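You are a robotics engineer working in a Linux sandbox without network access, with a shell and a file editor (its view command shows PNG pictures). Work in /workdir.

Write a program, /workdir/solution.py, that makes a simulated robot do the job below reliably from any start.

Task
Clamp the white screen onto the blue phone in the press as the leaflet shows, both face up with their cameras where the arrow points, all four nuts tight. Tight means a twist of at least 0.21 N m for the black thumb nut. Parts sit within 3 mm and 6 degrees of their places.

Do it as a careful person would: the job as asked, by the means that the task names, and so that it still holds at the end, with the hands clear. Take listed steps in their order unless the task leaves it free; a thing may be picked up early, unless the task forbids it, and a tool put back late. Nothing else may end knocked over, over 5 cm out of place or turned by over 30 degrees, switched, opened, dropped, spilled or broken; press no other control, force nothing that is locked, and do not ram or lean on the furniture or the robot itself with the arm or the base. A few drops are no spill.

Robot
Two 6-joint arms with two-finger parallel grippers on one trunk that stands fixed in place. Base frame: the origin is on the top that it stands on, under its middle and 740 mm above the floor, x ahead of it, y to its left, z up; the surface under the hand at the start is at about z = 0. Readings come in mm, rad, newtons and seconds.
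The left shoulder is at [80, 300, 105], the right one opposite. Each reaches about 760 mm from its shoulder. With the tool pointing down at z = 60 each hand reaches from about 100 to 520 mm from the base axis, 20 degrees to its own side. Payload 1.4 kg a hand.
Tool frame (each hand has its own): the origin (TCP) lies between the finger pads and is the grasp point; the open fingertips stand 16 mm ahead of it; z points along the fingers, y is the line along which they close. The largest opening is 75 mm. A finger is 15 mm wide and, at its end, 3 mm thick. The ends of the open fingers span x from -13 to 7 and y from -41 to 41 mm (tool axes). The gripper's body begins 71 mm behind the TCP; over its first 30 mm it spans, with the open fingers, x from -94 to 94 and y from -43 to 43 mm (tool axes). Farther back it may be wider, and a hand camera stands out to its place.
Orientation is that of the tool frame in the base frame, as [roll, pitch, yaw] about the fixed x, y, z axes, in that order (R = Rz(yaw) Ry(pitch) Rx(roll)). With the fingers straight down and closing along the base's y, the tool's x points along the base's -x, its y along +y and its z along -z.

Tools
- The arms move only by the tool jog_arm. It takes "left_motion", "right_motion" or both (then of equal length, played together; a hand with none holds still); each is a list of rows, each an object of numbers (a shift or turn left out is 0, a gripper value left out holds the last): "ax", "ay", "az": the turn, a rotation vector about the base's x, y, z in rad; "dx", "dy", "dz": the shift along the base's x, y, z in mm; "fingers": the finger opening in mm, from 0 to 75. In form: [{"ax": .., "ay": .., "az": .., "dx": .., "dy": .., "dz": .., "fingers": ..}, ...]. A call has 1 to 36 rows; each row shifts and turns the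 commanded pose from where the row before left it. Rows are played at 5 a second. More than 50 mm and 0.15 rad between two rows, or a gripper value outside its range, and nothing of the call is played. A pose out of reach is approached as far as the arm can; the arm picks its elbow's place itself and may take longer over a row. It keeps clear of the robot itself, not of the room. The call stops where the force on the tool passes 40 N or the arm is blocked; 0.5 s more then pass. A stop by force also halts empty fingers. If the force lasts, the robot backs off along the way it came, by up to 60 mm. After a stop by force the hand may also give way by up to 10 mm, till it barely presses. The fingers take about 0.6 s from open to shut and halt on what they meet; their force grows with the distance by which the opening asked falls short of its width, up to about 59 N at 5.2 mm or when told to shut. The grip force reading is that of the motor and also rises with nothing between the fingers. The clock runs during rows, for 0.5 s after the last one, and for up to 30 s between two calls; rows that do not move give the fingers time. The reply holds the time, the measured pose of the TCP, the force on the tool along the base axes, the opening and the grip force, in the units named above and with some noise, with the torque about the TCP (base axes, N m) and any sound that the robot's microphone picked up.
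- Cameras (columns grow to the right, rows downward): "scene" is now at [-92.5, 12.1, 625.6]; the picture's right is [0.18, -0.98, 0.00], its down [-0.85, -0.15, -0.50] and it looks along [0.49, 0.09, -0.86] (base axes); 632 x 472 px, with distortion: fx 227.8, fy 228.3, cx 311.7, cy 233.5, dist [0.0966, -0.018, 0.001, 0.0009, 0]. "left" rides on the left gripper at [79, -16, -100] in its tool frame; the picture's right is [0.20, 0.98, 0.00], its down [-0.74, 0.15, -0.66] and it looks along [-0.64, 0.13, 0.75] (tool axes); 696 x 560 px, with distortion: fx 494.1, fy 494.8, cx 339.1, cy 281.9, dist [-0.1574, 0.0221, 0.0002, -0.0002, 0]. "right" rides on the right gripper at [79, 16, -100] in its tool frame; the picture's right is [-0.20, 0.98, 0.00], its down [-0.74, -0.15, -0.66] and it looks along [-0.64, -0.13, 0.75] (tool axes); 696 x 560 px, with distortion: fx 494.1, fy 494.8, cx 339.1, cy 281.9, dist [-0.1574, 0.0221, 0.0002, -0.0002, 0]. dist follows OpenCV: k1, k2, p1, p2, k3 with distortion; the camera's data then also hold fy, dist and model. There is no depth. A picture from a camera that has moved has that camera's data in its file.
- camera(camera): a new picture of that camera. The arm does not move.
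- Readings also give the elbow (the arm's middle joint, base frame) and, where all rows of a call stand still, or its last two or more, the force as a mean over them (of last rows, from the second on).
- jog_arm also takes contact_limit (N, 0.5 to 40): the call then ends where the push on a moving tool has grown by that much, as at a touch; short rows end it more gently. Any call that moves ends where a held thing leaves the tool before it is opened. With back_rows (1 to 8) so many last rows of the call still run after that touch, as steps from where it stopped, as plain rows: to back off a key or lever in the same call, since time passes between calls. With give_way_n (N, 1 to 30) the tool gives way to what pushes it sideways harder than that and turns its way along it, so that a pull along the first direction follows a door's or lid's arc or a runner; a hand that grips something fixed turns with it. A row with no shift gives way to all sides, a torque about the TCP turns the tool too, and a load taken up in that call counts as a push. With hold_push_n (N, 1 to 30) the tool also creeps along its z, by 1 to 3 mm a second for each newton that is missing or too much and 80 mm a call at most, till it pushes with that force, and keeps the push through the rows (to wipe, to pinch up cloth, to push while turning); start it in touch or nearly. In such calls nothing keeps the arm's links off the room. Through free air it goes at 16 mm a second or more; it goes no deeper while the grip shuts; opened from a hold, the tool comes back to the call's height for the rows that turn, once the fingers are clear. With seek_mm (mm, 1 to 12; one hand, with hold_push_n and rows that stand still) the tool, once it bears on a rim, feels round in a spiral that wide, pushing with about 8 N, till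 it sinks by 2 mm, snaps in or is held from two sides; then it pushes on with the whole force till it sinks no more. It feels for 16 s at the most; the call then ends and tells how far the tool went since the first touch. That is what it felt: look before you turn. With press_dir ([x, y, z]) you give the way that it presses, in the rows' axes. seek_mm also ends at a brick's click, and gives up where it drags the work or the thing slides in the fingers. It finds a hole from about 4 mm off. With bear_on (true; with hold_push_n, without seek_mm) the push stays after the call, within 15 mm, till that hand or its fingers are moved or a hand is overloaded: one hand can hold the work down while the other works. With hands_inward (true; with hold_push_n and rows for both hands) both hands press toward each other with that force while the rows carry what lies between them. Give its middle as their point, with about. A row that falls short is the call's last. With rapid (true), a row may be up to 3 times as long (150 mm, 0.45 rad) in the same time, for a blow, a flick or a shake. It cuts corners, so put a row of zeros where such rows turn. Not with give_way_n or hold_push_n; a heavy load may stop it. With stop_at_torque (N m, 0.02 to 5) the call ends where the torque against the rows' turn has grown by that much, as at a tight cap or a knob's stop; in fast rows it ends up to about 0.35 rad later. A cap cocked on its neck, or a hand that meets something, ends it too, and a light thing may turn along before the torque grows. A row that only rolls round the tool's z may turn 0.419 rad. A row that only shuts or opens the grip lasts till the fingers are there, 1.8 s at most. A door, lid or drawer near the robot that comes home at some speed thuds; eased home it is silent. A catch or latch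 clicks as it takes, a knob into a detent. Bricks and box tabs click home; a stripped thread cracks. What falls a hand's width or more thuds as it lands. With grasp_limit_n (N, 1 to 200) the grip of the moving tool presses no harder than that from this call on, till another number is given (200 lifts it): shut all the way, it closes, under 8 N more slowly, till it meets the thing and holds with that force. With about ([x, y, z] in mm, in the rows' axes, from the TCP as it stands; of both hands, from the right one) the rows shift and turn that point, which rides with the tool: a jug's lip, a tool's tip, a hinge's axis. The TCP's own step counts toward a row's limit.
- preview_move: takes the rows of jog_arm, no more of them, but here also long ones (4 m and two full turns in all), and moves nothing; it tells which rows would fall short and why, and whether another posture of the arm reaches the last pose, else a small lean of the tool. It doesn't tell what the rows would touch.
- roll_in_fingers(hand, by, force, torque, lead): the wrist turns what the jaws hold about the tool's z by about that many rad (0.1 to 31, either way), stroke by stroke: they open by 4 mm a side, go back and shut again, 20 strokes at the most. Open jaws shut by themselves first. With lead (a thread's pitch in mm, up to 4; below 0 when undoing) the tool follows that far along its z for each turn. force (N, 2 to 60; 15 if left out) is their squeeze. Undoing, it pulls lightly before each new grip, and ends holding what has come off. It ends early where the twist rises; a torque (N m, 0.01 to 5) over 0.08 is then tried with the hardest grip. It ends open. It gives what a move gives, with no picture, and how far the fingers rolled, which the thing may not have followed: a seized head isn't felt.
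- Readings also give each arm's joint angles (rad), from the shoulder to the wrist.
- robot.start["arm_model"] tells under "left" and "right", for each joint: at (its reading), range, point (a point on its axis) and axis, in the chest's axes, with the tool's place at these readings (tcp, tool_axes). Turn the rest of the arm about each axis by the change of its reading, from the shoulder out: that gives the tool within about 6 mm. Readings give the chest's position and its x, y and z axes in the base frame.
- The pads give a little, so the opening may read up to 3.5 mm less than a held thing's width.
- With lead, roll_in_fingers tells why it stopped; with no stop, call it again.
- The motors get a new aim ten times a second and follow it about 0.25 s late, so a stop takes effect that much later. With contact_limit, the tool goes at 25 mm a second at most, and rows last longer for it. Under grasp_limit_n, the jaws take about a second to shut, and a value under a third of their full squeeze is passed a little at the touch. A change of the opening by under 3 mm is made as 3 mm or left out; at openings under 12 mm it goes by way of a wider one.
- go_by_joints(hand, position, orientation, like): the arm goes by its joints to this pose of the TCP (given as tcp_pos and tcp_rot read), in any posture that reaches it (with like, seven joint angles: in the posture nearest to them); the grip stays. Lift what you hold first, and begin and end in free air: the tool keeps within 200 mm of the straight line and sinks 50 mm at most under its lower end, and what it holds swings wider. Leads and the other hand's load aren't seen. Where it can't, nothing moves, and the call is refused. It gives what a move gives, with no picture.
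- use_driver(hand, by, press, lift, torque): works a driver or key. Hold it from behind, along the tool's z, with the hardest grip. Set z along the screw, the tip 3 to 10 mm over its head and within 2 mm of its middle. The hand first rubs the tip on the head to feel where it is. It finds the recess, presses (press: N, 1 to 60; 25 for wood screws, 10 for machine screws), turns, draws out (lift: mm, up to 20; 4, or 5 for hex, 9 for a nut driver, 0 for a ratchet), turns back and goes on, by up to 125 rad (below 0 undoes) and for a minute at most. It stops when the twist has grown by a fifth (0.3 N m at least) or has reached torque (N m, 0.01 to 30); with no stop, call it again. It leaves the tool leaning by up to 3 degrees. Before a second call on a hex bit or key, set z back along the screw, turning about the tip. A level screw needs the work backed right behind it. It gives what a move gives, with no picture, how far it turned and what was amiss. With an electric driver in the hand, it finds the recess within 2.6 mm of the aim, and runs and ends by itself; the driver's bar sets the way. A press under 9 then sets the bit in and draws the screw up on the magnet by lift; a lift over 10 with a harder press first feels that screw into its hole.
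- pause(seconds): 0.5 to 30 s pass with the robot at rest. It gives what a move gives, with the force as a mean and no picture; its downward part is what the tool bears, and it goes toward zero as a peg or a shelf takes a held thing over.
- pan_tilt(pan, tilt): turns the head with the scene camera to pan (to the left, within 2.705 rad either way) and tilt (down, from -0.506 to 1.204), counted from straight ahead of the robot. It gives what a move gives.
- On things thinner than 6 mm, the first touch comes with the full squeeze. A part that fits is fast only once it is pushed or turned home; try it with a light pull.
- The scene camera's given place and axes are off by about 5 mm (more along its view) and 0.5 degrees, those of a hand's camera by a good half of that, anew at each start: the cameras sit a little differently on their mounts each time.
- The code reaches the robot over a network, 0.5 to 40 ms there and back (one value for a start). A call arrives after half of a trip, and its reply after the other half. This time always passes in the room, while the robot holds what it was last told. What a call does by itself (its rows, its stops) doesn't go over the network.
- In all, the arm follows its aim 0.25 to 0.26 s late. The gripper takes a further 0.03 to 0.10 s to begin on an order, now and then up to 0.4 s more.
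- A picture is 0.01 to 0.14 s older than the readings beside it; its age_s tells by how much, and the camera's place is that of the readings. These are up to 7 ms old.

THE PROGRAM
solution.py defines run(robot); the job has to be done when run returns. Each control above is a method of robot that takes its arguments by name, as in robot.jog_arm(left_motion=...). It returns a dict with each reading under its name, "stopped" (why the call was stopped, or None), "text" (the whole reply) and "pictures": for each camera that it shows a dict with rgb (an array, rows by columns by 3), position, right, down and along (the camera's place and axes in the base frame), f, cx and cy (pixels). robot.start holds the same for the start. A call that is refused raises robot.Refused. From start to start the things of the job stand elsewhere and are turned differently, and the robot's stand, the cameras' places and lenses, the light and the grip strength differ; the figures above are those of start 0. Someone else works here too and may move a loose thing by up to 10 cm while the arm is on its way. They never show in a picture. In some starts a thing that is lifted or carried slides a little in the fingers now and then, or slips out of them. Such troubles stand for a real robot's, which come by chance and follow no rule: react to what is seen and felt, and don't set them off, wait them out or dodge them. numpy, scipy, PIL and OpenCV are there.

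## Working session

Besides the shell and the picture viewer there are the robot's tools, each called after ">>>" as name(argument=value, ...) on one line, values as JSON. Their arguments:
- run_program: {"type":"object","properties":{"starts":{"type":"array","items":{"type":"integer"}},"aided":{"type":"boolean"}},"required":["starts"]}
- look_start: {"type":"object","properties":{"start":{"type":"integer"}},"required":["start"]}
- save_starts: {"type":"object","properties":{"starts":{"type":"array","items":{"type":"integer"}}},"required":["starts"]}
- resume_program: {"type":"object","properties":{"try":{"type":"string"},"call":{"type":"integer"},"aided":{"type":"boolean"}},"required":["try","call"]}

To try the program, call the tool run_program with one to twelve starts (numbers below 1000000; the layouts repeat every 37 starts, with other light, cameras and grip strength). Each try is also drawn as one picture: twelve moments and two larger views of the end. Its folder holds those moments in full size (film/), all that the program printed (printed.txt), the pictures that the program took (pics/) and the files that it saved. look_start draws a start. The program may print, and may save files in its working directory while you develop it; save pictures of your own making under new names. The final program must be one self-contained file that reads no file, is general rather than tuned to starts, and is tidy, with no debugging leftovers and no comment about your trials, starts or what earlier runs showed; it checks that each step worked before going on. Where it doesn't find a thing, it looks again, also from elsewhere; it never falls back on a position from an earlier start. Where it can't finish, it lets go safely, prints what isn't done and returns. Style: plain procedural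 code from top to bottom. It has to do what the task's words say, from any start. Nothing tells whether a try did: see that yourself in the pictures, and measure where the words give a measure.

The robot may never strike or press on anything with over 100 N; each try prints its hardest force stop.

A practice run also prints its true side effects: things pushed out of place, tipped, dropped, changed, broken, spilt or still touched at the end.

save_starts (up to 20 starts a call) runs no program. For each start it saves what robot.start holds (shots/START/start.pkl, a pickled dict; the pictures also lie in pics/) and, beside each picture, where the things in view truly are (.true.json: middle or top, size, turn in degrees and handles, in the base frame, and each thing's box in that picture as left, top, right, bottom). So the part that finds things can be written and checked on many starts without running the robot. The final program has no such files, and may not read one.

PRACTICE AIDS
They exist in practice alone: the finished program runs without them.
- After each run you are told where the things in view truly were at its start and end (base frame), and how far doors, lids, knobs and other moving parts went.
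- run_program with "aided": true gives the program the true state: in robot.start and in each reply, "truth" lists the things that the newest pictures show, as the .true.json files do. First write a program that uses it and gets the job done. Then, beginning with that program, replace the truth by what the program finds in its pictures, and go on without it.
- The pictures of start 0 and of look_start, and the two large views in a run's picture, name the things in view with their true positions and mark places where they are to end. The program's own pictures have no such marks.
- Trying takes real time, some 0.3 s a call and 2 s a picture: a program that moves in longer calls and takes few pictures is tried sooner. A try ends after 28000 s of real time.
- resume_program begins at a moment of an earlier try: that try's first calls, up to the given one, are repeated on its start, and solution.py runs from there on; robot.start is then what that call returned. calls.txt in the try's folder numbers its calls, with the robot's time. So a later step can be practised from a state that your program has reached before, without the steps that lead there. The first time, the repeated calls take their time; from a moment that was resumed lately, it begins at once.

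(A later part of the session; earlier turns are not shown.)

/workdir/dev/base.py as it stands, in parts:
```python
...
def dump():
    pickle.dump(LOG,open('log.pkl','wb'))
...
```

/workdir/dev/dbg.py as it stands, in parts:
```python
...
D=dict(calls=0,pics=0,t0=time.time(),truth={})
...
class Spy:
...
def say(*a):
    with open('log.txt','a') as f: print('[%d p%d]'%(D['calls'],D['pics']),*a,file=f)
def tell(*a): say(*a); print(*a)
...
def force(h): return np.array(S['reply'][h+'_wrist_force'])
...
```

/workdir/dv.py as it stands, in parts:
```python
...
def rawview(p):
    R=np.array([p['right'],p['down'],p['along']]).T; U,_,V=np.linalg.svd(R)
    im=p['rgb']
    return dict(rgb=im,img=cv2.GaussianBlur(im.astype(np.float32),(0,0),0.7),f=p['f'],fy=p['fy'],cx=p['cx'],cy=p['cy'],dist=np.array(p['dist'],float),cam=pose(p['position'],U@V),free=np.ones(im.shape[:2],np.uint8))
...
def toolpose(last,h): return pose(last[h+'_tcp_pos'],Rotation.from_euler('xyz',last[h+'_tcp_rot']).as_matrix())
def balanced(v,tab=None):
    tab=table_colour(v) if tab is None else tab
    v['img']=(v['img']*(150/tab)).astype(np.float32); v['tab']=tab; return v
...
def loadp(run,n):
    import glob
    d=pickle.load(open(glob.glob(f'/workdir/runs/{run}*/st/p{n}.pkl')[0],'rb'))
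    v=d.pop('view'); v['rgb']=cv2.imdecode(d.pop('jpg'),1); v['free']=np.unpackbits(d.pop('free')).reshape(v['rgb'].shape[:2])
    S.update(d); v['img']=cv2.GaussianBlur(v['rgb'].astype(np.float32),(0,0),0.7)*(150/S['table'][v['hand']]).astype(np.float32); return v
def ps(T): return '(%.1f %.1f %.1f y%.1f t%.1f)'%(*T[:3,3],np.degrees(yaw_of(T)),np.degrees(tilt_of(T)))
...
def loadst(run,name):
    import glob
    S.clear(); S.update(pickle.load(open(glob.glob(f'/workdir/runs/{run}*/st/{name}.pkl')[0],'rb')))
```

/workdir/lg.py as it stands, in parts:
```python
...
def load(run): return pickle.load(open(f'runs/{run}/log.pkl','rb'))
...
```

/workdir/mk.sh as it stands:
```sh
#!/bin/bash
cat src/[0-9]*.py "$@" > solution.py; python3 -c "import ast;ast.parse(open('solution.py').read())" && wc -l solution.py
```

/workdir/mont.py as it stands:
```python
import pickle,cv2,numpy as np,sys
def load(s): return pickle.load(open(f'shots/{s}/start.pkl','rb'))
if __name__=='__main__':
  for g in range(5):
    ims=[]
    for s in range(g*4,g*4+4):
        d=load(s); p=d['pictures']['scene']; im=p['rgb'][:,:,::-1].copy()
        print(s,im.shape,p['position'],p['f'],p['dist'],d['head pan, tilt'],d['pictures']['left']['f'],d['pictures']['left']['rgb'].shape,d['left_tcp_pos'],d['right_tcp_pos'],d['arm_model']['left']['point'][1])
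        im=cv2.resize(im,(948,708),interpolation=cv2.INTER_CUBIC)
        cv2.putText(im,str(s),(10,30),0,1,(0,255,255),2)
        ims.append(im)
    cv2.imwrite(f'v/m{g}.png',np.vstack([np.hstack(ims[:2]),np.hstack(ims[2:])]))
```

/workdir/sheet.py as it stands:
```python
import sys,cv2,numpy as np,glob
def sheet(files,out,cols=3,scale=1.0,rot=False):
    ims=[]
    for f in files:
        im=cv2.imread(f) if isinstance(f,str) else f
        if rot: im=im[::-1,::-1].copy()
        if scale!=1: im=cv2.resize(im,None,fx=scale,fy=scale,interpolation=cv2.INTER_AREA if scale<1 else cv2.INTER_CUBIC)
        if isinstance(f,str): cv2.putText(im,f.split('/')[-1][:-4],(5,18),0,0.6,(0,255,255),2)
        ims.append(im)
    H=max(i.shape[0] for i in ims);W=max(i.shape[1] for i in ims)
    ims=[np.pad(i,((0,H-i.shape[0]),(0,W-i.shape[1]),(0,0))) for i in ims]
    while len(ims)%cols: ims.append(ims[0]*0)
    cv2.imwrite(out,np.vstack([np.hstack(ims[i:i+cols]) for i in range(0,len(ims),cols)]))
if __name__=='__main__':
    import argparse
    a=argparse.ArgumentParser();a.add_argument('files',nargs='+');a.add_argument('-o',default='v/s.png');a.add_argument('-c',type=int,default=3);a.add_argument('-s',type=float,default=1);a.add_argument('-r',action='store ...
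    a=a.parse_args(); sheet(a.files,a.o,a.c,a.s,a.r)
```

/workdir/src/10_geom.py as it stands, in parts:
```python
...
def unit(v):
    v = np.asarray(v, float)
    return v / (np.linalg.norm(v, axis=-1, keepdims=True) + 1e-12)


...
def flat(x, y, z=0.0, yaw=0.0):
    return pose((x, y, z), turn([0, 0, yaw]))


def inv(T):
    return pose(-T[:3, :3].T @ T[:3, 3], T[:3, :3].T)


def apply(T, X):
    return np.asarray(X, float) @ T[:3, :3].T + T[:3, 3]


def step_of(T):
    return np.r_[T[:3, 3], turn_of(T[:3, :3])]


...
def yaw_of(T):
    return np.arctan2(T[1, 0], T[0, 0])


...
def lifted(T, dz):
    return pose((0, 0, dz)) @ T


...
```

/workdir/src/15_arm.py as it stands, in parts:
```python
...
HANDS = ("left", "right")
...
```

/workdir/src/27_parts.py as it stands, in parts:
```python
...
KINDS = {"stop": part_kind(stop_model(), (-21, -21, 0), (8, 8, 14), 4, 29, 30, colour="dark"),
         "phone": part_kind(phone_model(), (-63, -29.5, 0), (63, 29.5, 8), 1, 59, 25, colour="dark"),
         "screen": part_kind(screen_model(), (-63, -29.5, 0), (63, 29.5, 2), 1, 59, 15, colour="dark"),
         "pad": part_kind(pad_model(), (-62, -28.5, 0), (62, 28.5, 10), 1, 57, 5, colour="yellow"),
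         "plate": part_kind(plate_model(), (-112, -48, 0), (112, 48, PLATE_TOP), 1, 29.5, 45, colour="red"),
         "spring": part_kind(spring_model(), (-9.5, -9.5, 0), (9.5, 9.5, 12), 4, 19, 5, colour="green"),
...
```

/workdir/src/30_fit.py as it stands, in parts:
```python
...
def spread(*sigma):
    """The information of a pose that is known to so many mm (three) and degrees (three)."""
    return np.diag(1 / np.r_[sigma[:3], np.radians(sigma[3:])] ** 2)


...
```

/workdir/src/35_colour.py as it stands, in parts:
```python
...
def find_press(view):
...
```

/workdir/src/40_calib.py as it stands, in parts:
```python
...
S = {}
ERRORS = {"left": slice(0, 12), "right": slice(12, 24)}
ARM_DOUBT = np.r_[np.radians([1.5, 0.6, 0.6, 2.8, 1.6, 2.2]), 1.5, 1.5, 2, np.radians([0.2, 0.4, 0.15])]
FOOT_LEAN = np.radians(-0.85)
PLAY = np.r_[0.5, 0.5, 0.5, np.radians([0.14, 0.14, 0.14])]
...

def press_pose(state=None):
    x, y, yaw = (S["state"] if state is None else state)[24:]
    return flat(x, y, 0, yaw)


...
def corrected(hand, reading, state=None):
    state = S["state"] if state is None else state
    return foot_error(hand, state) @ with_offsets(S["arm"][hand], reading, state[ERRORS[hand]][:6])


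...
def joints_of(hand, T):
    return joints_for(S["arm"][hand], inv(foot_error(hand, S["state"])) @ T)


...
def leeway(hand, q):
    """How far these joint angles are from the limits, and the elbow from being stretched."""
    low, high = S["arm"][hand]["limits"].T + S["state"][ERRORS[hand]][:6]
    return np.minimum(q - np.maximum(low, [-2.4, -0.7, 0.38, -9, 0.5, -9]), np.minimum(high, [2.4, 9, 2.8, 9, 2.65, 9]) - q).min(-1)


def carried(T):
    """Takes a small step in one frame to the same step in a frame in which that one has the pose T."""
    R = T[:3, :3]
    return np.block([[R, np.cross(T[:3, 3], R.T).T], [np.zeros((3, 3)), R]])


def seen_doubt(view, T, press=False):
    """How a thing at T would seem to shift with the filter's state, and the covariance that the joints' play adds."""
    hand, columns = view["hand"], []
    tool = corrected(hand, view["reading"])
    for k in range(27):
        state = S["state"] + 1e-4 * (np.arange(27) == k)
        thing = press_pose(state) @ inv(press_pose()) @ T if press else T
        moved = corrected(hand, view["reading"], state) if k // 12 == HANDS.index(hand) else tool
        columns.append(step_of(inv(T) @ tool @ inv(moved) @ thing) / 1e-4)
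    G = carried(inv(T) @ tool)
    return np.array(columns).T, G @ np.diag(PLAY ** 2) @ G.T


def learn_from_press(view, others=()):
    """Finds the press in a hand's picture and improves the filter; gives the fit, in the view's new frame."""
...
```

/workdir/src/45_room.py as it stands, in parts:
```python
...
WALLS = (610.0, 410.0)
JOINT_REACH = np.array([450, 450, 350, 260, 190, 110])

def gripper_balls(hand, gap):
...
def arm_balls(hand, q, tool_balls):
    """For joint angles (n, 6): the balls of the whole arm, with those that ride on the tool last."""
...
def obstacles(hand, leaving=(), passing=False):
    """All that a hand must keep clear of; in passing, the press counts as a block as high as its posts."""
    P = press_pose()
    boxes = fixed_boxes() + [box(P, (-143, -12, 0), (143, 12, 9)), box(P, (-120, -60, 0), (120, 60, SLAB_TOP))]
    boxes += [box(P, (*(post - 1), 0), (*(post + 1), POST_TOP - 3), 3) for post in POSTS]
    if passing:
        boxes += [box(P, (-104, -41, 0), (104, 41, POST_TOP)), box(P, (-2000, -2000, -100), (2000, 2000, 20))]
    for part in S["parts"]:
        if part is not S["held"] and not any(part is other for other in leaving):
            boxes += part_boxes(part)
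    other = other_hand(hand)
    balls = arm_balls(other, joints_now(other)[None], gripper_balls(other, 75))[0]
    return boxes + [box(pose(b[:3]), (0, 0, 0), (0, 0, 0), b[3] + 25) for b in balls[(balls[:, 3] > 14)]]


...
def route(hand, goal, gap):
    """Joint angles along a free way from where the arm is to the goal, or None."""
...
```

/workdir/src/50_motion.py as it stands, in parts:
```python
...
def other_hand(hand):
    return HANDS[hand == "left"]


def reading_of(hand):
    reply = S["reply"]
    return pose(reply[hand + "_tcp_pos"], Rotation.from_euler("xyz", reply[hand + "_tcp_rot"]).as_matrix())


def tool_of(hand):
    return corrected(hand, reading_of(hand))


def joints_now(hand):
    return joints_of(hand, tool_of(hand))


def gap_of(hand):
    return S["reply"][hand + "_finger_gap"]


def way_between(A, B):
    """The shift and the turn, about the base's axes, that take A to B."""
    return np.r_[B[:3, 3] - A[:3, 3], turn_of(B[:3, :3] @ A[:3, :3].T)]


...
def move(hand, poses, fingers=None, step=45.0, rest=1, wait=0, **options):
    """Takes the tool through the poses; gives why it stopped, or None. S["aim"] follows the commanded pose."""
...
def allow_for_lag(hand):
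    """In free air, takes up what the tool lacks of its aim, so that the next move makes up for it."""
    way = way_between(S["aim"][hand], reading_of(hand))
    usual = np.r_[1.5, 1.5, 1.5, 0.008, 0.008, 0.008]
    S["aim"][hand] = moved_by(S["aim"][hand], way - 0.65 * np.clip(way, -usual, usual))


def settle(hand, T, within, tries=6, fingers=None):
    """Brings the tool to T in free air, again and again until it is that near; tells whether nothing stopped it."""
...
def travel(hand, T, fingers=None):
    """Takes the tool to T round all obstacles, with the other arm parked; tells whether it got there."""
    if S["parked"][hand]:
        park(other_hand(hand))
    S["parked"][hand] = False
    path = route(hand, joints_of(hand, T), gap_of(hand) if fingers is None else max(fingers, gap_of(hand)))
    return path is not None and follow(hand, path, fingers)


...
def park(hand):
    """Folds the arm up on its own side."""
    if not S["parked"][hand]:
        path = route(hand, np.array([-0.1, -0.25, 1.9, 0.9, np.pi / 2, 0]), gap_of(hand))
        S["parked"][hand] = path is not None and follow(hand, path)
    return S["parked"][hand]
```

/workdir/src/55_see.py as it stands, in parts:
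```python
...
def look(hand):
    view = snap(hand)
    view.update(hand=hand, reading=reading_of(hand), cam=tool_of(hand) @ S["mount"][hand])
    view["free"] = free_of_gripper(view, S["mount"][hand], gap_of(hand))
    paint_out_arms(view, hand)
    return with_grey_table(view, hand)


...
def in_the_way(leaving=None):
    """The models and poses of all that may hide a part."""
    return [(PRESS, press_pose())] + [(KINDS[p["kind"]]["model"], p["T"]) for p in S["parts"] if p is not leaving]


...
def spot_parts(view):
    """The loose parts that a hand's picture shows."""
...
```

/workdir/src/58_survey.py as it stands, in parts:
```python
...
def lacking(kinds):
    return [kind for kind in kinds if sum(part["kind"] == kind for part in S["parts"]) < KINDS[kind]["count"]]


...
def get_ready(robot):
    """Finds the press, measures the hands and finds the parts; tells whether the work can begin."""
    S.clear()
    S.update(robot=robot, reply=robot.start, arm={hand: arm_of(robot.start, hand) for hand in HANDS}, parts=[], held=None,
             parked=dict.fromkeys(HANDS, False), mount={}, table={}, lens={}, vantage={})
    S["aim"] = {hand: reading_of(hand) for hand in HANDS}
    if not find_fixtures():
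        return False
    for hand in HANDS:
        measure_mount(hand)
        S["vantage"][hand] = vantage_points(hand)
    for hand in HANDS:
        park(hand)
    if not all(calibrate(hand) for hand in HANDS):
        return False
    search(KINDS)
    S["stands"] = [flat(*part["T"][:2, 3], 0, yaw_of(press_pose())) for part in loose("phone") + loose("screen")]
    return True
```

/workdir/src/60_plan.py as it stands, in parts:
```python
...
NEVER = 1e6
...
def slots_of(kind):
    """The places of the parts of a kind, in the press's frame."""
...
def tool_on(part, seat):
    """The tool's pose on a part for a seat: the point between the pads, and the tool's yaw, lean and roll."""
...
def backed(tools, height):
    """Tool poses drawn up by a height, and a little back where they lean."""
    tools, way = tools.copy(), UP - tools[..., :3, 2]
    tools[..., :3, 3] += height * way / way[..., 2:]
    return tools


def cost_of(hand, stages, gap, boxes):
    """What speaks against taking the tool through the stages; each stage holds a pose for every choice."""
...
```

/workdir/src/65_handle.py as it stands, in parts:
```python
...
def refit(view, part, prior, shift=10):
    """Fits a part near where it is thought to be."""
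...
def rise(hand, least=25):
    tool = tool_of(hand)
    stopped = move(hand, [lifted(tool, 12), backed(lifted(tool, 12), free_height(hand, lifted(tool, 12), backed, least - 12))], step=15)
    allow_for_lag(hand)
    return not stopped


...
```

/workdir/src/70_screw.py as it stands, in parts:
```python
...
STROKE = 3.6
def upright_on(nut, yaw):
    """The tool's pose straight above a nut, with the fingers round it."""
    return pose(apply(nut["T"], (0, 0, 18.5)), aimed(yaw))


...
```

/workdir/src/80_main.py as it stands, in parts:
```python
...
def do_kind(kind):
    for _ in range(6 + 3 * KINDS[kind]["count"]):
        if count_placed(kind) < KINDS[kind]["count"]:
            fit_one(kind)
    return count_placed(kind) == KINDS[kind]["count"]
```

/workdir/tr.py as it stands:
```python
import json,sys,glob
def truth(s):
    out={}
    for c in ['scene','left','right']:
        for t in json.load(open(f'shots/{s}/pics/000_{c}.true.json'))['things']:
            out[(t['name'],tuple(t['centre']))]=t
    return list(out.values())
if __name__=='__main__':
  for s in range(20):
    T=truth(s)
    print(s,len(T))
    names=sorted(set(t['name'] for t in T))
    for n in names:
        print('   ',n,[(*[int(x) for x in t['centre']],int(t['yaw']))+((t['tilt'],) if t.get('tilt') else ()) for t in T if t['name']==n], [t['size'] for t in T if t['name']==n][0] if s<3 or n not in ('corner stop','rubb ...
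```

```bash
cd /workdir && ls -d runs/*/st | head -20; cat > t29.py <<'E'
from dv import *
import os
NAME={'corner stop':'stop','blue phone body':'phone','white screen':'screen','yellow foam pad':'pad','red press plate':'plate','rubber spring':'spring','black thumb nut':'nut'}
for d in sorted(glob.glob('runs/01[0-3]*/st')):
    run=d.split('/')[1]; s=int(run.split('start')[1])
    if not os.path.exists(d+'/ready.pkl') : continue
    loadst(run,'ready'); st=S['state']; last=S['D']['pics'] if 'D' in S else 40
    tr=json.load(open(f'shots/{s}/pics/000_scene.true.json'))['things']
    out={h:[] for h in HANDS}
    for p in S['parts']:
        if p['kind'] in ('stop','phone','screen'): continue
        c=[np.array(t['centre']) for t in tr if NAME.get(t['name'])==p['kind']]
        if not c: continue
        c=min(c,key=lambda c:np.linalg.norm(c[:2]-p['T'][:2,3])); e=p['T'][:2,3]-c[:2]
        if np.linalg.norm(e)>45: continue
        h='left' if c[1]>120 else 'right' if c[1]<-120 else None
        if h:
            r=unit(c[:2]-S['arm'][h]['shoulder'][0][:2]); out[h].append((e@r,e@[-r[1],r[0]]))
    for h in HANDS: print(run,h,np.degrees(st[ERRORS[h]][:6]),len(out[h]),np.mean(out[h],0) if out[h] else None)
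E
python3 t29.py; cat cal.py | head -60
```

```text
runs/011_start10/st
runs/011_start12/st
runs/011_start26/st
runs/011_start3/st
runs/012_start1/st
runs/012_start6/st
runs/013_start1/st
runs/013_start6/st
runs/014_start1/st
011_start10 left [ 1.61  0.49  0.17 -1.09  0.57  0.06] 0 None
011_start10 right [-1.3   0.43  0.23  2.64 -0.4   0.  ] 8 [-5.84 -6.64]
011_start12 left [-2.21  0.96  0.11  4.22  3.05 -1.24] 1 [-11.03  20.13]
011_start12 right [ 2.64  0.83 -0.58 -2.93 -0.37  0.34] 6 [10.31 10.46]
011_start26 left [ 1.71 -0.63  1.38 -3.07  0.04 -0.22] 1 [ 7.99 -7.13]
011_start26 right [ 0.04  0.29 -0.01  1.12  1.33  0.68] 8 [-0.62 -9.75]
011_start3 left [ 1.55  0.49  0.06 -0.86 -0.42  1.23] 1 [ 1.18 -5.68]
011_start3 right [-1.66  0.77  0.21  3.1  -1.48 -3.22] 9 [-9.68 -4.9 ]
012_start1 left [-1.41  0.41  0.14 -1.03 -0.04  1.23] 1 [4.11 5.99]
012_start1 right [ 1.73 -0.03 -0.29 -5.14  0.44  1.02] 6 [20.46  8.42]
012_start6 left [ 0.36  0.21  0.43 -0.24  0.22  0.28] 2 [-0.07  0.21]
012_start6 right [-0.92  1.13 -0.5   1.72 -1.12  3.93] 5 [-5.02 -0.97]
013_start1 left [-1.29  0.38  0.16 -1.06 -0.06  1.1 ] 1 [2.18 1.62]
013_start1 right [ 1.48  0.04 -0.18 -5.1   0.23  1.03] 6 [19.16  8.56]
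013_start6 left [ 0.52  0.34  0.4  -0.3   0.21  0.25] 2 [0.34 0.42]
013_start6 right [-0.87  1.17 -0.48  1.66 -1.1   4.04] 5 [-4.95 -1.28]
from dv import *
import dv
def calibrate(builder,P,free,obs,poses,priors,iters=6,reaches=None,psig=None,verbose=True):
    """obs: list of (view,posekey,args[,others]); poses: key->T; priors: key->(mean,info)"""
    P=dict(P); P0=dict(P); keys=list(poses); nf=len(free)
    orig=dv.sample_count
    for it in range(iters):
        reach=(reaches or [6,4,3,2,2,2,2,2,2,2])[it]
        n=nf+6*len(keys); H=np.zeros((n,n)); b=np.zeros(n); cache={}; tot=[0,0,0]
        for o in obs:
            view,key,args=o[:3]
            if args not in cache:
                st=[]
                def sc(l,s): st.append(orig(l,s)); return st[-1]
                dv.sample_count=sc; m=builder(P,*args); dv.sample_count=lambda l,s: st[0]
                D=[(builder({**P,k:P[k]+0.01},*args)['X']-m['X'])/0.01 for k in free]
                dv.sample_count=orig
                cache[args]=(m,D)
            m,D=cache[args]; T=poses[key]
            i,uv,nm,c,w=visible_edges(view,m,T,o[3] if len(o)>3 else ())
            if len(i)<8: continue
            off,tr=find_edges(view,uv,nm,c,reach)
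            J=edge_rows(view,inv(view['cam'])@T,m['X'][i],nm)
            Jp=np.stack([(J[:,:3]*d[i]).sum(1) for d in D],1) if nf else np.zeros((len(i),0))
            ww=w*tr/(1+(off/max(0.6,reach/3))**2)**2
            k=keys.index(key); idx=np.r_[np.arange(nf),nf+6*k+np.arange(6)]
            A=np.c_[Jp,J]; H[np.ix_(idx,idx)]+=A.T@(A*ww[:,None]); b[idx]+=A.T@(ww*off)
            tot[0]+=(ww*off**2).sum(); tot[1]+=ww.sum(); tot[2]+=w.sum()
        for j,k in enumerate(free):
            s=(psig or {}).get(k,3.); H[j,j]+=1/s**2; b[j]+=(P0[k]-P[k])/s**2
        for k,key in enumerate(keys):
            mean,info=priors[key]; sl=slice(nf+6*k,nf+6*k+6)
            H[sl,sl]+=info; b[sl]+=info@step_of(inv(poses[key])@mean)
        d=np.linalg.solve(H,b)
        for j,k in enumerate(free): P[k]+=d[j]
        for k,key in enumerate(keys): poses[key]=poses[key]@stepped(d[nf+6*k:nf+6*k+6])
        if verbose: print('it',it,'rms %.3f frac %.2f'%(np.sqrt(tot[0]/tot[1]),tot[1]/tot[2]))
    sd=np.sqrt(np.diag(np.linalg.inv(H)))[:nf]
    print(' '.join('%s=%.2f(%.2f)'%(k,P[k],s) for k,s in zip(free,sd)))
    return P
```

```bash
cd /workdir && cat > t30.py <<'E'
from dv import *
import os,mont
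NAME={'corner stop':'stop','blue phone body':'phone','white screen':'screen','yellow foam pad':'pad','red press plate':'plate','rubber spring':'spring','black thumb nut':'nut'}
R={}
for run in ('011_start10','011_start12','011_start26','011_start3','013_start1','013_start6'):
    s=int(run.split('start')[1]); tr=json.load(open(f'shots/{s}/pics/000_scene.true.json'))['things']
    loadst(run,'ready'); last=S['D']['pics'] if 'D' in S else 40; obs=[]
    for n in range(1,last+1):
        if not os.path.exists(f'runs/{run}/st/p{n}.pkl'): continue
        v=loadp(run,n); h=v['hand']; S['parts']=[]
        f=learn_from_press(v); tool=corrected(h,v['reading'])
        if f and f['length']>400: obs.append((h,v['reading'],'press',inv(tool)@f['T'],f['info']))
        for g in spot_parts(v):
            if g['kind'] in('spring','nut','pad','plate') and g['distance']<420:
                c=[np.array(t['centre']) for t in tr if NAME.get(t['name'])==g['kind']]
                if not c: continue
                c=min(c,key=lambda c:np.linalg.norm(c[:2]-g['T'][:2,3]))
                if np.linalg.norm(c[:2]-g['T'][:2,3])<35: obs.append((h,v['reading'],c,inv(tool)@g['T'],g['info']))
    st=mont.load(s)
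    R[run]=dict(obs=obs,arm=S['arm'],state=S['state'],home={h:toolpose(st,h) for h in HANDS}); print(run,len(obs),sum(isinstance(o[2],str) for o in obs))
pickle.dump(R,open('/tmp/R.pkl','wb'))
E
python3 t30.py; cat > t31.py <<'E'
from dv import *
from scipy.optimize import least_squares
R=pickle.load(open('/tmp/R.pkl','rb'))
for run,d in R.items():
    S['arm']=d['arm']; mean=np.r_[np.tile(FOOT_LEAN*(np.arange(12)==10),2),d['state'][24:]]
    sig=ARM_DOUBT.copy(); sig[6:8]=30; sig[8]=10; sig=np.r_[sig,sig,30,30,0.1]
    def res(x):
        r=[(x-mean)/sig]
        for h,rd,what,rel,info in d['obs']:
            tool=corrected(h,rd,x); T=tool@rel; G=carried(inv(rel)); C=G@np.diag(PLAY**2)@G.T+np.linalg.inv(info/4+spread(30,30,30,10,10,10))
            if isinstance(what,str): e=step_of(inv(T)@press_pose(x))
            else: e=apply(inv(T),[*what[:2],0]); C=C[:3,:3]+np.eye(3)*0.5
            r.append(np.linalg.solve(np.linalg.cholesky(C),e))
        return np.concatenate(r)
    o=least_squares(res,d['state'],x_scale=sig,loss='soft_l1',f_scale=2); x=o.x; sd=np.sqrt(np.diag(np.linalg.inv(o.jac.T@o.jac)))
    print(run,'chi %.2f'%np.sqrt(np.mean(o.fun**2)),x[24:26],d['state'][24:26])
    for h in HANDS:
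        e=x[ERRORS[h]]; home=d['home'][h]
        print('  ',h,np.degrees(e[:6]).round(1),'foot',e[6:9].round(1),sd[ERRORS[h]][6:9].round(1),np.degrees(e[10]).round(2),'home err',(corrected(h,home,x)-home)[:3,3].round(1))
E
python3 t31.py
```

```text
011_start10 24 11
011_start12 39 15
011_start26 57 17
011_start3 33 13
013_start1 39 14
013_start6 42 13
011_start10 chi 0.54 [ 356.19 -107.78] [ 348.7  -112.75]
   left [ 0.7  0.5 -0.1 -0.9  0.5  0.2] foot [ 0.3  1.1 -2. ] [3.3 2.  3.6] -0.97 home err [ 2.4 -0.8 -0.2]
   right [-0.2  0.4 -0.4  3.1 -0.4  0. ] foot [12.4 -1.3 -5.8] [0.8 0.9 1.6] -0.94 home err [-1.3 -0.6  1.2]
011_start12 chi 1.02 [325.28 -76.98] [326.18 -64.53]
   left [ 0.6  0.6 -0.2  4.9  3.  -1. ] foot [20.2 -0.6 -7.2] [1.5 1.  2.2] -0.99 home err [-1.2  5.4  0.6]
   right [ 0.   1.  -0.9 -2.6 -0.4  0.3] foot [-12.   -1.7  -2.2] [0.6 0.6 1.6] -1.28 home err [-0.2  0.   1.2]
011_start26 chi 1.16 [ 324.95 -177.4 ] [ 321.44 -185.14]
   left [-0.  -0.9 -0.  -0.7 -0.7 -1.3] foot [ -2.4   1.5 -11. ] [1.5 1.5 3.3] -0.79 home err [-1.9  0.7 -1.8]
   right [ 0.5  0.5 -0.7  1.8  1.3  0.6] foot [ 5.7  0.3 -5.2] [0.4 0.4 1.5] -0.89 home err [-0.9  0.1  1.3]
011_start3 chi 0.63 [324.77 -26.53] [317.67 -33.98]
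   left [ 0.1  0.5  0.  -0.9 -0.5  1.4] foot [-1.8  4.1 -0.3] [1.2 1.  2.2] -0.75 home err [0.2 0.3 0.8]
   right [ 0.   0.7 -0.1  3.5 -1.5 -3.2] foot [16.8 -2.  -5. ] [0.5 0.6 1.7] -1.3 home err [-0.  -0.2  1.8]
013_start1 chi 0.53 [325.14 -77.09] [338.68 -71.24]
   left [ 0.2  0.7 -0.4 -0.8 -0.3  1.1] foot [-2.4  2.8 -2.2] [1.1 0.8 2.4] -0.83 home err [ 0.6 -0.4 -0.1]
   right [-0.1  0.1 -0.2 -5.2  0.3  1. ] foot [-21.7   1.3   0.6] [0.5 0.5 1.5] -0.45 home err [-0.   1.   0.2]
013_start6 chi 0.69 [325.18  72.93] [322.14  72.77]
   left [ 0.1  0.2  0.2 -0.1  0.3  0.4] foot [ 1.7  0.3 -1.9] [0.9 1.3 2. ] -0.9 home err [-0.9 -0.1  1.5]
   right [-0.3  1.  -0.6  1.9 -1.1  4.1] foot [ 7.4 -4.6 -2.7] [0.6 0.6 1.9] -1.13 home err [-0.4  0.3  1.8]
```

```bash
cd /workdir && python3 - <<'E'
def sub(f,a,b):
    s=open(f).read(); assert s.count(a)==1,(f,a,s.count(a)); open(f,'w').write(s.replace(a,b))
s=open('src/40_calib.py').read(); a=s.index('ARM_DOUBT ='); b=s.index('def press_pose')
s=s[:a]+'''ARM_SAG = np.radians([0, 0.45, -0.3, 0, 0, 0, 0, 0, 0, 0, -0.95, 0])
ARM_DOUBT = np.r_[np.radians([0.4, 0.5, 0.4, 3, 1.6, 2.2]), 1.3, 1.8, 1.3, np.radians([0.2, 0.3, 0.15])]
PLAY = np.r_[0.5, 0.5, 0.5, np.radians([0.14, 0.14, 0.14])]


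def begin_filter(press):
    """In the arms' rest pose the fingertips are read truly, which ties each foot's shift to the other errors."""
    state, tied = np.r_[ARM_SAG, ARM_SAG, press[:2, 3], yaw_of(press)], np.eye(27)
    for hand in HANDS:
        home, foot = S["home"][hand], ERRORS[hand].start + np.arange(6, 9)
        tips = np.array([corrected(hand, home, state + d)[:3, 3] for d in np.vstack([np.zeros(27), 1e-4 * np.eye(27)])])
        tied[foot] += tied[foot] - (tips[1:] - tips[0]).T / 1e-4
        state[foot] += home[:3, 3] - tips[0]
    S["state"] = state
    S["doubt"] = tied @ np.diag(np.r_[ARM_DOUBT, ARM_DOUBT, 8, 8, np.radians(1.2)] ** 2) @ tied.T


'''+s[b:]
open('src/40_calib.py','w').write(s)
sub('src/40_calib.py','''    tool = corrected(hand, view["reading"])
    for k''','''    tool = corrected(hand, view["reading"])
    for k''')
sub('src/58_survey.py','''    S["aim"] = {hand: reading_of(hand) for hand in HANDS}
''','''    S["home"] = {hand: reading_of(hand) for hand in HANDS}
    S["aim"] = dict(S["home"])
''')
sub('src/45_room.py','''    balls = arm_balls(other, joints_now(other)[None], gripper_balls(other, 75))[0]''','''    q = PARKED if S["parked"][hand] else joints_now(other)
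    balls = arm_balls(other, q[None], gripper_balls(other, 75))[0]''')
sub('src/45_room.py','''JOINT_REACH =''','''PARKED = np.array([-0.1, -0.25, 1.9, 0.9, np.pi / 2, 0])
JOINT_REACH =''')
sub('src/45_room.py','''"""All that a hand must keep clear of; in passing, the press counts as a block as high as its posts."""''','''"""All that a hand must keep clear of; in passing, the press counts as a block as high as its posts.

    A hand leaves its parking place only when the other one is parked.
    """''')
sub('src/50_motion.py','route(hand, np.array([-0.1, -0.25, 1.9, 0.9, np.pi / 2, 0]), gap_of(hand))','route(hand, PARKED, gap_of(hand))')
sub('src/50_motion.py','''    if S["parked"][hand]:
        park(other_hand(hand))
''','''    if not park(other_hand(hand)):
        return False
''')
E
cat > t32.py <<'E'
from dv import *
import os,mont
TRUE={'011_start10':(356.2,-107.8),'011_start12':(325.3,-77),'011_start26':(325,-177.4),'011_start3':(324.8,-26.5),'013_start1':(325,-77.5),'013_start6':(325.2,72.9)}
for run in TRUE:
    s=int(run.split('start')[1]); loadst(run,'ready'); last=S['D']['pics'] if 'D' in S else 40; st=mont.load(s)
    S['home']={h:toolpose(st,h) for h in HANDS}; begin_filter(find_press(balanced(rawview(st['pictures']['scene'])))['T']); keep=(S['state'],S['doubt']); tr=[keep[0][24:26]-TRUE[run]]; miss=0
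    for n in range(1,last+1):
        if not os.path.exists(f'runs/{run}/st/p{n}.pkl'): continue
        v=loadp(run,n); S['state'],S['doubt']=keep; S['parts']=[]; v['cam']=corrected(v['hand'],v['reading'])@S['mount'][v['hand']]
        if learn_from_press(v): tr.append(S['state'][24:26]-TRUE[run])
        keep=(S['state'],S['doubt'])
    print(run,len(tr),np.array(tr)[[0,1,3,6,-1]].round(1).tolist())
E
python3 t32.py
```

```text
011_start10 12 [[11.4, 7.4], [4.1, 2.2], [3.3, 1.6], [0.9, 1.2], [0.7, 0.7]]
011_start12 17 [[7.6, -3.4], [0.9, -0.3], [5.0, -0.2], [0.6, -0.4], [0.5, -0.1]]
011_start26 20 [[4.6, -5.4], [-1.4, -11.5], [-1.6, -7.2], [-1.9, -1.9], [-1.7, -2.7]]
011_start3 16 [[1.8, 3.6], [1.2, 1.2], [0.8, -0.9], [-0.1, 0.0], [0.2, -0.2]]
013_start1 16 [[1.0, -3.0], [1.6, 1.0], [1.9, 1.5], [0.3, -0.0], [0.1, 0.2]]
013_start6 16 [[3.8, -3.1], [1.0, -2.7], [0.5, -2.7], [-0.1, -0.7], [0.1, -0.1]]
```

```bash
cd /workdir && cat tplan.py | head -40; cat > t33.py <<'E'
from dv import *
import mont
PP=pickle.load(open('press.pkl','rb')); LF=pickle.load(open('leaf.pkl','rb'))
loadst('014_start1','nut'); S['parked']={h:True for h in HANDS}; S['parts']=[]
S['home']={h:toolpose(mont.load(0),h) for h in HANDS}
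for s in range(37):
    P=PP[s]['T'] if isinstance(PP[s],dict) else PP[s]
    begin_filter(P); S['leaflet']=LF[s]; out=[]
    for T in slots_of('nut'):
        nut=dict(T=press_pose()@T); best=[]
        for hand in HANDS:
            yaws=np.arange(72)*np.pi/36
            roll = joints_of(hand, np.array([upright_on(nut, a) for a in yaws]))[:, 5]
            first = yaws[np.argmin(np.abs(roll))] + STROKE / 2
            tools = np.array([upright_on(nut, first - a) for a in np.linspace(0, STROKE, 13)])
            q=joints_of(hand,tools[6:7]); q2=joints_of(hand,lifted(tools[6:7],33))
            best.append((cost_of(hand, [tools, lifted(tools, 33)], 42, obstacles(hand)).max(),q[0,2],q2[0,2],np.linalg.norm(nut['T'][:2,3]-S['arm'][hand]['shoulder'][0][:2])))
        b=min(best,key=lambda b:(min(b[0],99),b[3])); out.append('%4.1f %.2f %.2f %d'%(min(b[0],99),*b[1:]))
    print(s,ps(P)[:22],' | '.join(out))
E
python3 t33.py
```

```text
from dv import *
from tr import truth
import mont
P=pickle.load(open('press.pkl','rb')); LF=pickle.load(open('leaf.pkl','rb'))
NAME={'corner stop':'stop','blue phone body':'phone','white screen':'screen','yellow foam pad':'pad','red press plate':'plate','rubber spring':'spring','black thumb nut':'nut'}
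def world(s,sign=1):
    st=mont.load(s); S.clear(); S.update(arm={h:arm_of(st,h) for h in HANDS},parts=[],held=None,parked=dict(left=True,right=True),reply={},stands=[])
    begin_filter(P[s]); S['leaflet']=flat(*LF[s][:2,3],0,yaw_of(LF[s]))
    for h in HANDS:
        T=tool_at(S['arm'][h],np.array([-0.1,-0.25,1.9,0.9,np.pi/2,0])); S['reply'].update({h+'_tcp_pos':T[:3,3],h+'_tcp_rot':Rotation.from_matrix(T[:3,:3]).as_euler('xyz'),h+'_finger_gap':75})
    for t in truth(s):
        if t['name'] not in NAME: continue
        k=NAME[t['name']]; K=KINDS[k]; R=turn([0,0,np.radians(t['yaw'])]); a=np.radians(t['tilt'])
        if t['tilt']: R=R@turn([0,a,0] if t['tilt']<8 else [sign*a,0,0])
        T=pose(t['centre'],R)@pose(-(K['low']+K['high'])/2-(0,0,14*(k=='plate')))
        if not t['tilt'] and T[2,3]<2: T[2,3]=0
        if any(np.linalg.norm(p['T'][:3,3]-T[:3,3])<5 for p in S['parts']): continue
        S['parts'].append(dict(kind=k,T=T,placed=False))
        if k in('phone','screen'): S['stands'].append(flat(*T[:2,3],0,yaw_of(P[s])))
def sim(s,sign=1):
    world(s,sign); out=[]
    for k in KINDS:
        o=[]
        for n in range(9):
            if not loose(k): break
            p=plan_for(k)
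            if p is None: o.append('FAIL%s'%[q['T'][:2,3].round().tolist() for q in loose(k)]); [S['parts'].remove(q) if 0 else q.update(placed=True,slot=9) for q in loose(k)]; break
            o.append('%s%s%.0f'%(p['hand'][0],'~' if p['slot'] is None else '',p['cost'])+('/%.1f'%p['seat'][3] if abs(p['seat'][3])>0.3 else ''))
            p['part'].update(T=p['goal'],placed=p['slot'] is not None,slot=p['slot'])
        out.append(k[:3]+':'+','.join(o))
    return ' '.join(out)
if __name__=='__main__':
    for s in map(int,sys.argv[1:]):
        t=time.time(); print(s,sim(s,1 if s%2 else -1),'%.0fs'%(time.time()-t),flush=True)
0 (328.6 22.7 -1.2 y-90.  1.7 1.21 1.06 377 |  1.0 1.54 1.42 324 |  0.7 1.69 1.58 294 |  1.3 1.38 1.25 352
1 (326.0 -80.5 -0.4 y-89  1.0 1.53 1.41 325 |  0.6 1.84 1.73 261 |  1.5 1.30 1.16 364 | 99.0 0.91 0.70 411
2 (329.5 13.6 -0.9 y-88.  1.6 1.23 1.08 375 |  0.9 1.57 1.45 319 |  0.8 1.67 1.55 299 |  1.3 1.36 1.22 356
3 (326.6 -22.9 -1.8 y-89  1.3 1.38 1.25 352 |  0.7 1.70 1.58 293 |  0.9 1.55 1.43 322 |  1.6 1.23 1.08 375
4 (362.5 -102.2 -0.5 y-4 99.0 0.75 0.39 425 |  1.4 1.31 1.17 362 |  0.9 1.57 1.45 319 | 99.0 1.12 0.96 389
5 (330.0 131.2 -0.4 y-90 99.0 0.98 0.79 405 |  1.3 1.36 1.23 355 |  0.6 1.91 1.79 245 |  0.9 1.60 1.48 313
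6 (329.0 69.8 -1.2 y-90. 99.0 0.97 0.77 406 |  1.4 1.34 1.21 358 |  0.6 1.81 1.69 269 |  1.0 1.49 1.37 332
7 (327.6 124.4 -0.5 y-91 99.0 0.97 0.77 406 |  1.3 1.36 1.22 356 |  0.6 1.90 1.79 247 |  0.9 1.59 1.47 315
8 (324.0 -71.7 -0.3 y-90  1.0 1.53 1.41 326 |  0.6 1.84 1.72 263 |  1.3 1.35 1.22 356 | 99.0 0.98 0.79 405
9 (334.6 -77.3 -0.8 y-90  1.1 1.49 1.37 333 |  0.6 1.81 1.69 269 |  1.5 1.28 1.14 368 | 99.0 0.85 0.61 417
10 (367.6 -100.4 -0.1 y-4 99.0 0.67 0.24 430 |  1.5 1.28 1.14 367 |  1.0 1.54 1.42 324 | 99.0 1.08 0.91 393
11 (319.0 121.0 -0.3 y-87 99.0 0.97 0.77 406 |  1.4 1.32 1.19 360 |  0.6 1.96 1.84 234 |  0.8 1.67 1.55 299
12 (332.9 -80.4 -0.5 y-91  1.0 1.52 1.39 328 |  0.6 1.83 1.71 265 |  1.5 1.26 1.12 370 | 99.0 0.82 0.55 420
13 (326.4 -80.7 2.0 y-90.  1.0 1.54 1.42 323 |  0.6 1.85 1.73 260 |  1.5 1.29 1.15 365 | 99.0 0.89 0.66 414
14 (371.8 -97.5 -1.2 y-45 99.0 0.60 0.24 434 |  1.6 1.25 1.11 371 |  1.0 1.51 1.38 330 | 99.0 1.03 0.85 400
15 (327.2 -80.9 -0.8 y-91  1.0 1.55 1.42 323 |  0.6 1.85 1.73 260 |  1.5 1.29 1.15 366 | 99.0 0.87 0.63 415
16 (329.4 -78.2 0.1 y-90.  1.0 1.52 1.40 328 |  0.6 1.83 1.71 264 |  1.5 1.29 1.16 365 | 99.0 0.89 0.66 413
17 (325.2 -178.6 -0.7 y-8  0.8 1.66 1.54 301 |  0.6 1.97 1.85 231 |  0.9 1.58 1.46 317 |  1.6 1.25 1.11 371
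18 (329.0 22.6 0.8 y-90.1  1.7 1.21 1.06 377 |  1.0 1.54 1.42 324 |  0.7 1.69 1.57 294 |  1.3 1.37 1.24 353
19 (370.3 -105.8 -3.6 y-4 99.0 0.67 0.24 430 |  1.5 1.27 1.13 368 |  1.0 1.55 1.43 322 | 99.0 1.09 0.93 392
20 (362.2 -113.6 -1.4 y-4 99.0 0.83 0.56 419 |  1.4 1.35 1.22 356 |  0.9 1.60 1.48 312 |  1.8 1.17 1.02 382
21 (325.4 -81.1 0.9 y-90.  1.0 1.55 1.42 323 |  0.6 1.85 1.74 259 |  1.5 1.30 1.16 365 | 99.0 0.90 0.68 413
22 (322.9 117.2 1.6 y-90. 99.0 0.94 0.74 408 |  1.4 1.33 1.19 360 |  0.6 1.92 1.80 244 |  0.8 1.61 1.49 310
23 (333.8 -180.7 -0.7 y-9  0.8 1.62 1.50 309 |  0.6 1.94 1.82 239 |  1.0 1.55 1.42 323 |  1.7 1.21 1.06 377
24 (323.2 -179.1 -1.5 y-8  0.8 1.67 1.55 299 |  0.6 1.97 1.86 229 |  0.9 1.59 1.47 315 |  1.5 1.27 1.12 369
25 (334.1 -74.5 0.2 y-90.  1.1 1.49 1.36 334 |  0.6 1.80 1.69 271 |  1.5 1.29 1.16 365 | 99.0 0.88 0.65 414
26 (329.6 -182.8 -1.2 y-9  0.8 1.64 1.52 304 |  0.6 1.95 1.84 234 |  0.9 1.57 1.45 318 |  1.6 1.24 1.10 373
27 (333.4 -79.0 1.4 y-90.  1.0 1.51 1.38 330 |  0.6 1.82 1.70 267 |  1.5 1.27 1.13 369 | 99.0 0.84 0.58 418
28 (329.9 -65.8 1.0 y-90.  1.1 1.49 1.37 333 |  0.6 1.80 1.69 270 |  1.3 1.35 1.22 356 | 99.0 0.97 0.77 406
29 (280.4 71.6 -0.4 y-89.  1.6 1.23 1.09 374 |  1.0 1.51 1.38 330 |  0.6 1.99 1.87 226 |  0.7 1.73 1.61 286
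30 (331.7 22.4 0.2 y-90.6  1.7 1.20 1.05 379 |  1.0 1.53 1.41 325 |  0.8 1.68 1.56 297 |  1.3 1.35 1.22 356
31 (340.2 120.7 -0.7 y-90 99.0 0.83 0.57 418 |  1.5 1.27 1.13 368 |  0.6 1.85 1.74 259 |  1.0 1.53 1.40 327
32 (335.5 -75.0 -0.7 y-91  1.1 1.49 1.36 333 |  0.6 1.80 1.69 270 |  1.5 1.28 1.14 367 | 99.0 0.85 0.60 417
33 (326.7 130.6 0.5 y-89. 99.0 1.00 0.81 403 |  1.3 1.37 1.23 354 |  0.6 1.92 1.81 242 |  0.8 1.62 1.50 309
34 (318.7 121.3 -0.7 y-90 99.0 1.00 0.82 402 |  1.3 1.36 1.23 354 |  0.6 1.94 1.82 238 |  0.8 1.64 1.52 305
35 (328.6 -84.3 1.3 y-89.  1.0 1.53 1.41 325 |  0.6 1.84 1.73 261 |  1.5 1.27 1.13 369 | 99.0 0.86 0.61 417
36 (330.8 19.6 0.4 y-89.8  1.7 1.21 1.06 378 |  1.0 1.54 1.42 323 |  0.8 1.68 1.56 297 |  1.3 1.36 1.22 355
```

```bash
cd /workdir && cat > src/70_screw.py <<'E'

# ---------------------------------------------------------------- screwing the nuts down
# A stance is a hand, its grip on a nut, and the angles about the post at which its strokes begin and end.

PITCH = 1.25


def round_nut(nut, grip, angles):
    return np.array([flat(*nut["T"][:3, 3], a) @ grip for a in angles])


def best_stance(nut):
    """The stance that gives long strokes with little lean, or None."""
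    best, angles = dict(worth=-NEVER), np.arange(48) * np.pi / 24
    for hand in HANDS:
        boxes = obstacles(hand, [nut])
        for lean in (0, 0.1, 0.2, 0.3, 0.4, 0.52):
            grip = inv(nut["T"]) @ tool_on(nut, (0, 0, 0, lean, 0))
            tools = round_nut(nut, grip, angles)
            good = (cost_of(hand, [tools], 42, boxes) < NEVER) & (leeway(hand, joints_of(hand, tools)) > 0.08)
            good &= np.abs(joints_of(hand, tools)[:, 5]) < 1.85
            count, first = max((np.argmin(np.roll(good, -k)), k) for k in range(len(good)))
            end, span = angles[first], angles[max(count - 1, 0)]
            way_in = cost_of(hand, [backed(round_nut(nut, grip, [end + span / 2]), 92 - nut["T"][2, 3])], 44, boxes)[0]
            worth = span - 3 * lean - 0.3 * S["parked"][hand]
            if span > 0.7 and way_in < NEVER and worth > best["worth"]:
                best = dict(worth=worth, hand=hand, nut=nut, grip=grip, lean=lean, begin=end + span, end=end, middle=end + span / 2)
    return best if "hand" in best else None


def see_nut(hand, nut):
    """Measures where a nut is on its post; tells whether it was seen."""
    view = look(hand)
    learn_from_press(view, in_the_way()[1:])
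    found = refit(view, nut, spread(0.7, 0.7, 4, 1, 1, 0.1), 14)
    if found["match"] > 0.6:
        nut["T"] = flat(*found["T"][:3, 3])
    return found["match"] > 0.6


def come_to_nut(nut):
    """Brings open fingers round a nut on its post; gives the stance, or None."""
    stance = best_stance(nut)
    if stance is None:
        return None
    hand, grip, middle = stance["hand"], stance["grip"], [stance["middle"]]
    if not travel(hand, backed(round_nut(nut, grip, middle)[0], 92 - nut["T"][2, 3]), 44):
        return None
    settle(hand, backed(round_nut(nut, grip, middle)[0], 15), 1.5, 2)
    see_nut(hand, nut)
    settle(hand, round_nut(nut, grip, middle)[0], 1, 3)
    stance["at"] = stance["middle"]
    return stance


def swing(stance, to, fingers, **options):
    """Sets the fingers, then turns the tool about the nut to an angle."""
    quick = stance["lean"] < 0.15
    angles = np.linspace(stance["at"], to, 2 + int(abs(to - stance["at"]) / (0.4 if quick else 0.14)))[1:]
    stance["at"] = to
    return move(stance["hand"], round_nut(stance["nut"], stance["grip"], angles), fingers, wait=1, rapid=quick, **options)


def twist_on(hand):
    """The torque against the tool's roll, as it acts about the post."""
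    along = tool_of(hand)[:3, 2]
    return S["reply"][hand + "_wrist_torque"] @ along / along[2]
E
cat > dev/e6.py <<'E'
def lag(st): return way_between(round_nut(st['nut'],st['grip'],[st['at']])[0],tool_of(st['hand']))*[1,1,1,57.3,57.3,57.3]
def work(nut,level,squeeze,stop,most=30):
    t=time.time(); c=S['reply']['clock']
    st=come_to_nut(nut); hand=st['hand']; say('AT',nut['slot'],hand,rel(nut['T']))
    tw=[]; span=st['begin']-st['end']
    while nut['T'][2,3]>level and len(tw)<most:
        swing(st,st['begin'],39); allow_for_lag(hand)
        r=swing(st,st['end'],0,grasp_limit_n=squeeze)
        tw.append(round(twist_on(hand),2)); say('stroke',lag(st),force(hand),S['reply'][hand+'_wrist_torque'],gap_of(hand),S['reply'][hand+'_grip_force'])
        if tw[-1]>stop: break
        nut['T']=lifted(nut['T'],-span*0.199*(tw[-1]<0.17))
    swing(st,st['middle'],42); allow_for_lag(hand)
    see_nut(hand,nut); tell(level,squeeze,nut['slot'],hand[0],st['lean'],'%.1f'%span,[float(x) for x in tw],rel(nut['T'])[:17],'real %d sim %d'%(time.time()-t,S['reply']['clock']-c))
    rise(hand,30)
def run(robot):
    ok=get_ready(Spy(robot)); keep('ready',True)
    tell('READY',ok,'lacking',lacking(KINDS),len(S['parts']))
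    for kind in KINDS:
        ok=do_kind(kind); keep(kind,True); tell(kind,ok,D['calls'],'%d'%(time.time()-D['t0']))
        if not ok: return
    nuts=sorted([p for p in S['parts'] if p['kind']=='nut' and p['placed']],key=lambda p:p['slot'])
    for nut in nuts: nut['T']=flat(*nut['T'][:3,3])
    for level in (53,50.5,45):
        for k in (0,2,1,3): work(nuts[k],level,20,0.19)
    for k in (0,2,1,3): work(nuts[k],40,32,9,2)
    for k in (0,2,1,3): work(nuts[k],40,45+14*(k==3),9,2)
E
./mk.sh dev/dbg.py dev/e6.py
```

```text
1893 solution.py
```

>>> run_program(starts=[6])

```text
start 6: the program ran to its end; ended at 1165 s after 718 calls; force stops 0; side effects: none; picture: runs/016_start6/film.png
truly, at the start (base frame, mm): corner stop middle [452.0, 32.0, 7.0], turned -167.0 degrees; corner stop middle [250.0, 381.0, 7.0], turned 86.0 degrees; corner stop middle [166.0, 123.0, 7.0], turned -24.0 degrees; corner stop middle [151.0, -13.0, 7.0], turned -6.0 degrees; blue phone body middle [357.0, 289.0, 4.0], turned -115.0 degrees; white screen middle [450.0, 133.0, 12.0], turned -90.0 degrees; yellow foam pad middle [515.0, 452.0, 5.0], turned 166.0 degrees; red press plate middle [483.0, -242.0, 17.0], turned -5.0 degrees; rubber spring middle [118.0, -117.0, 6.0], turned 113.0 degrees; rubber spring middle [247.0, -34.0, 6.0], turned -48.0 degrees; rubber spring middle [443.0, -50.0, 6.0], turned -131.0 degrees; rubber spring middle [246.0, -282.0, 6.0], turned 120.0 degrees; black thumb nut middle [341.0, -137.0, 7.0], turned -129.0 degrees; black thumb nut middle [234.0, 183.0, 7.0], turned -87.0 degrees; black thumb nut middle [267.0, -213.0, 7.0], turned -176.0 degrees; black thumb nut middle [214.0, -341.0, 7.0], turned -136.0 degrees
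truly, at the end (base frame, mm): corner stop middle [294.0, 8.0, 22.0], turned 179.0 degrees; corner stop middle [294.0, 137.0, 22.0], turned 90.0 degrees; red press plate middle [325.0, 72.0, 52.0], turned 90.0 degrees; rubber spring middle [361.0, 170.0, 47.0], turned 142.0 degrees; black thumb nut middle [360.0, 170.0, 59.0], turned -148.0 degrees; black thumb nut middle [290.0, 170.0, 59.0], turned -86.0 degrees; black thumb nut middle [360.0, -26.0, 59.0], turned 121.0 degrees; black thumb nut middle [290.0, -26.0, 59.0], turned 116.0 degrees; leaflet middle [604.0, 99.0, 133.0], turned -92.0 degrees
READY True lacking [] 16
stop True 143 117
phone True 163 130
screen True 184 143
pad True 203 156
plate True 238 178
spring True 326 236
nut True 411 289
53 20 0 r 0.1 3.7 [0.09, 0.05, 0.05, 0.03, -0.02, 0.06, -0.0, 0.01, 0.06] (97.6 34.9 52.0 y real 25 sim 70
53 20 2 l 0 3.9 [0.04, 0.03, 0.01, 0.06, 0.05, 0.04] (-98.7 -34.2 53.5 real 17 sim 50
53 20 1 r 0 3.8 [0.0, 0.0, 0.02, 0.05, -0.01, 0.02] (97.9 -34.7 53.2  real 17 sim 49
53 20 3 l 0 3.8 [0.01, 0.06, 0.06, 0.01, 0.05, 0.08, 0.05] (-98.6 35.3 53.3  real 20 sim 57
50.5 20 0 r 0.1 3.7 [0.07, 0.16, 0.19, 0.27] (97.4 35.2 50.0 y real 18 sim 35
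50.5 20 2 l 0 3.9 [0.09, 0.2] (-98.6 -34.8 52.3 real 13 sim 21
50.5 20 1 r 0 3.8 [0.07, 0.0, 0.04, 0.03] (97.8 -34.5 50.2  real 13 sim 36
50.5 20 3 l 0 3.9 [0.06, 0.22] (-98.2 35.2 51.9  real 11 sim 23
45 20 0 r 0.1 3.7 [-0.07, 0.24] (97.6 35.3 51.0 y real 11 sim 22
45 20 2 l 0 3.9 [0.05, 0.24] (-98.6 -34.8 51.6 real 12 sim 22
45 20 1 r 0 3.8 [0.13, 0.21] (97.2 -34.8 50.1  real 15 sim 23
45 20 3 l 0 3.9 [0.11, 0.12, 0.12, 0.22] (-98.3 35.3 51.6  real 26 sim 36
40 32 0 r 0.1 3.7 [0.28, 0.3] (97.4 35.2 50.7 y real 15 sim 21
40 32 2 l 0 3.9 [0.28, 0.39] (-98.6 -34.8 51.6 real 14 sim 20
40 32 1 r 0 3.8 [0.4, 0.4] (97.8 -34.1 50.3  real 15 sim 22
40 32 3 l 0 3.9 [0.23, -0.0] (-98.0 35.0 51.3  real 17 sim 24
40 45 0 r 0.1 3.7 [0.48, 0.49] (97.8 34.8 51.5 y real 16 sim 20
40 45 2 l 0 3.9 [0.5, 0.54] (-98.6 -34.8 51.6 real 16 sim 23
40 45 1 r 0 3.8 [0.51, 0.22] (97.4 -34.4 50.1  real 12 sim 16
40 59 3 l 0 3.8 [0.75, 0.51] (-98.3 35.1 50.9  real 16 sim 22
```

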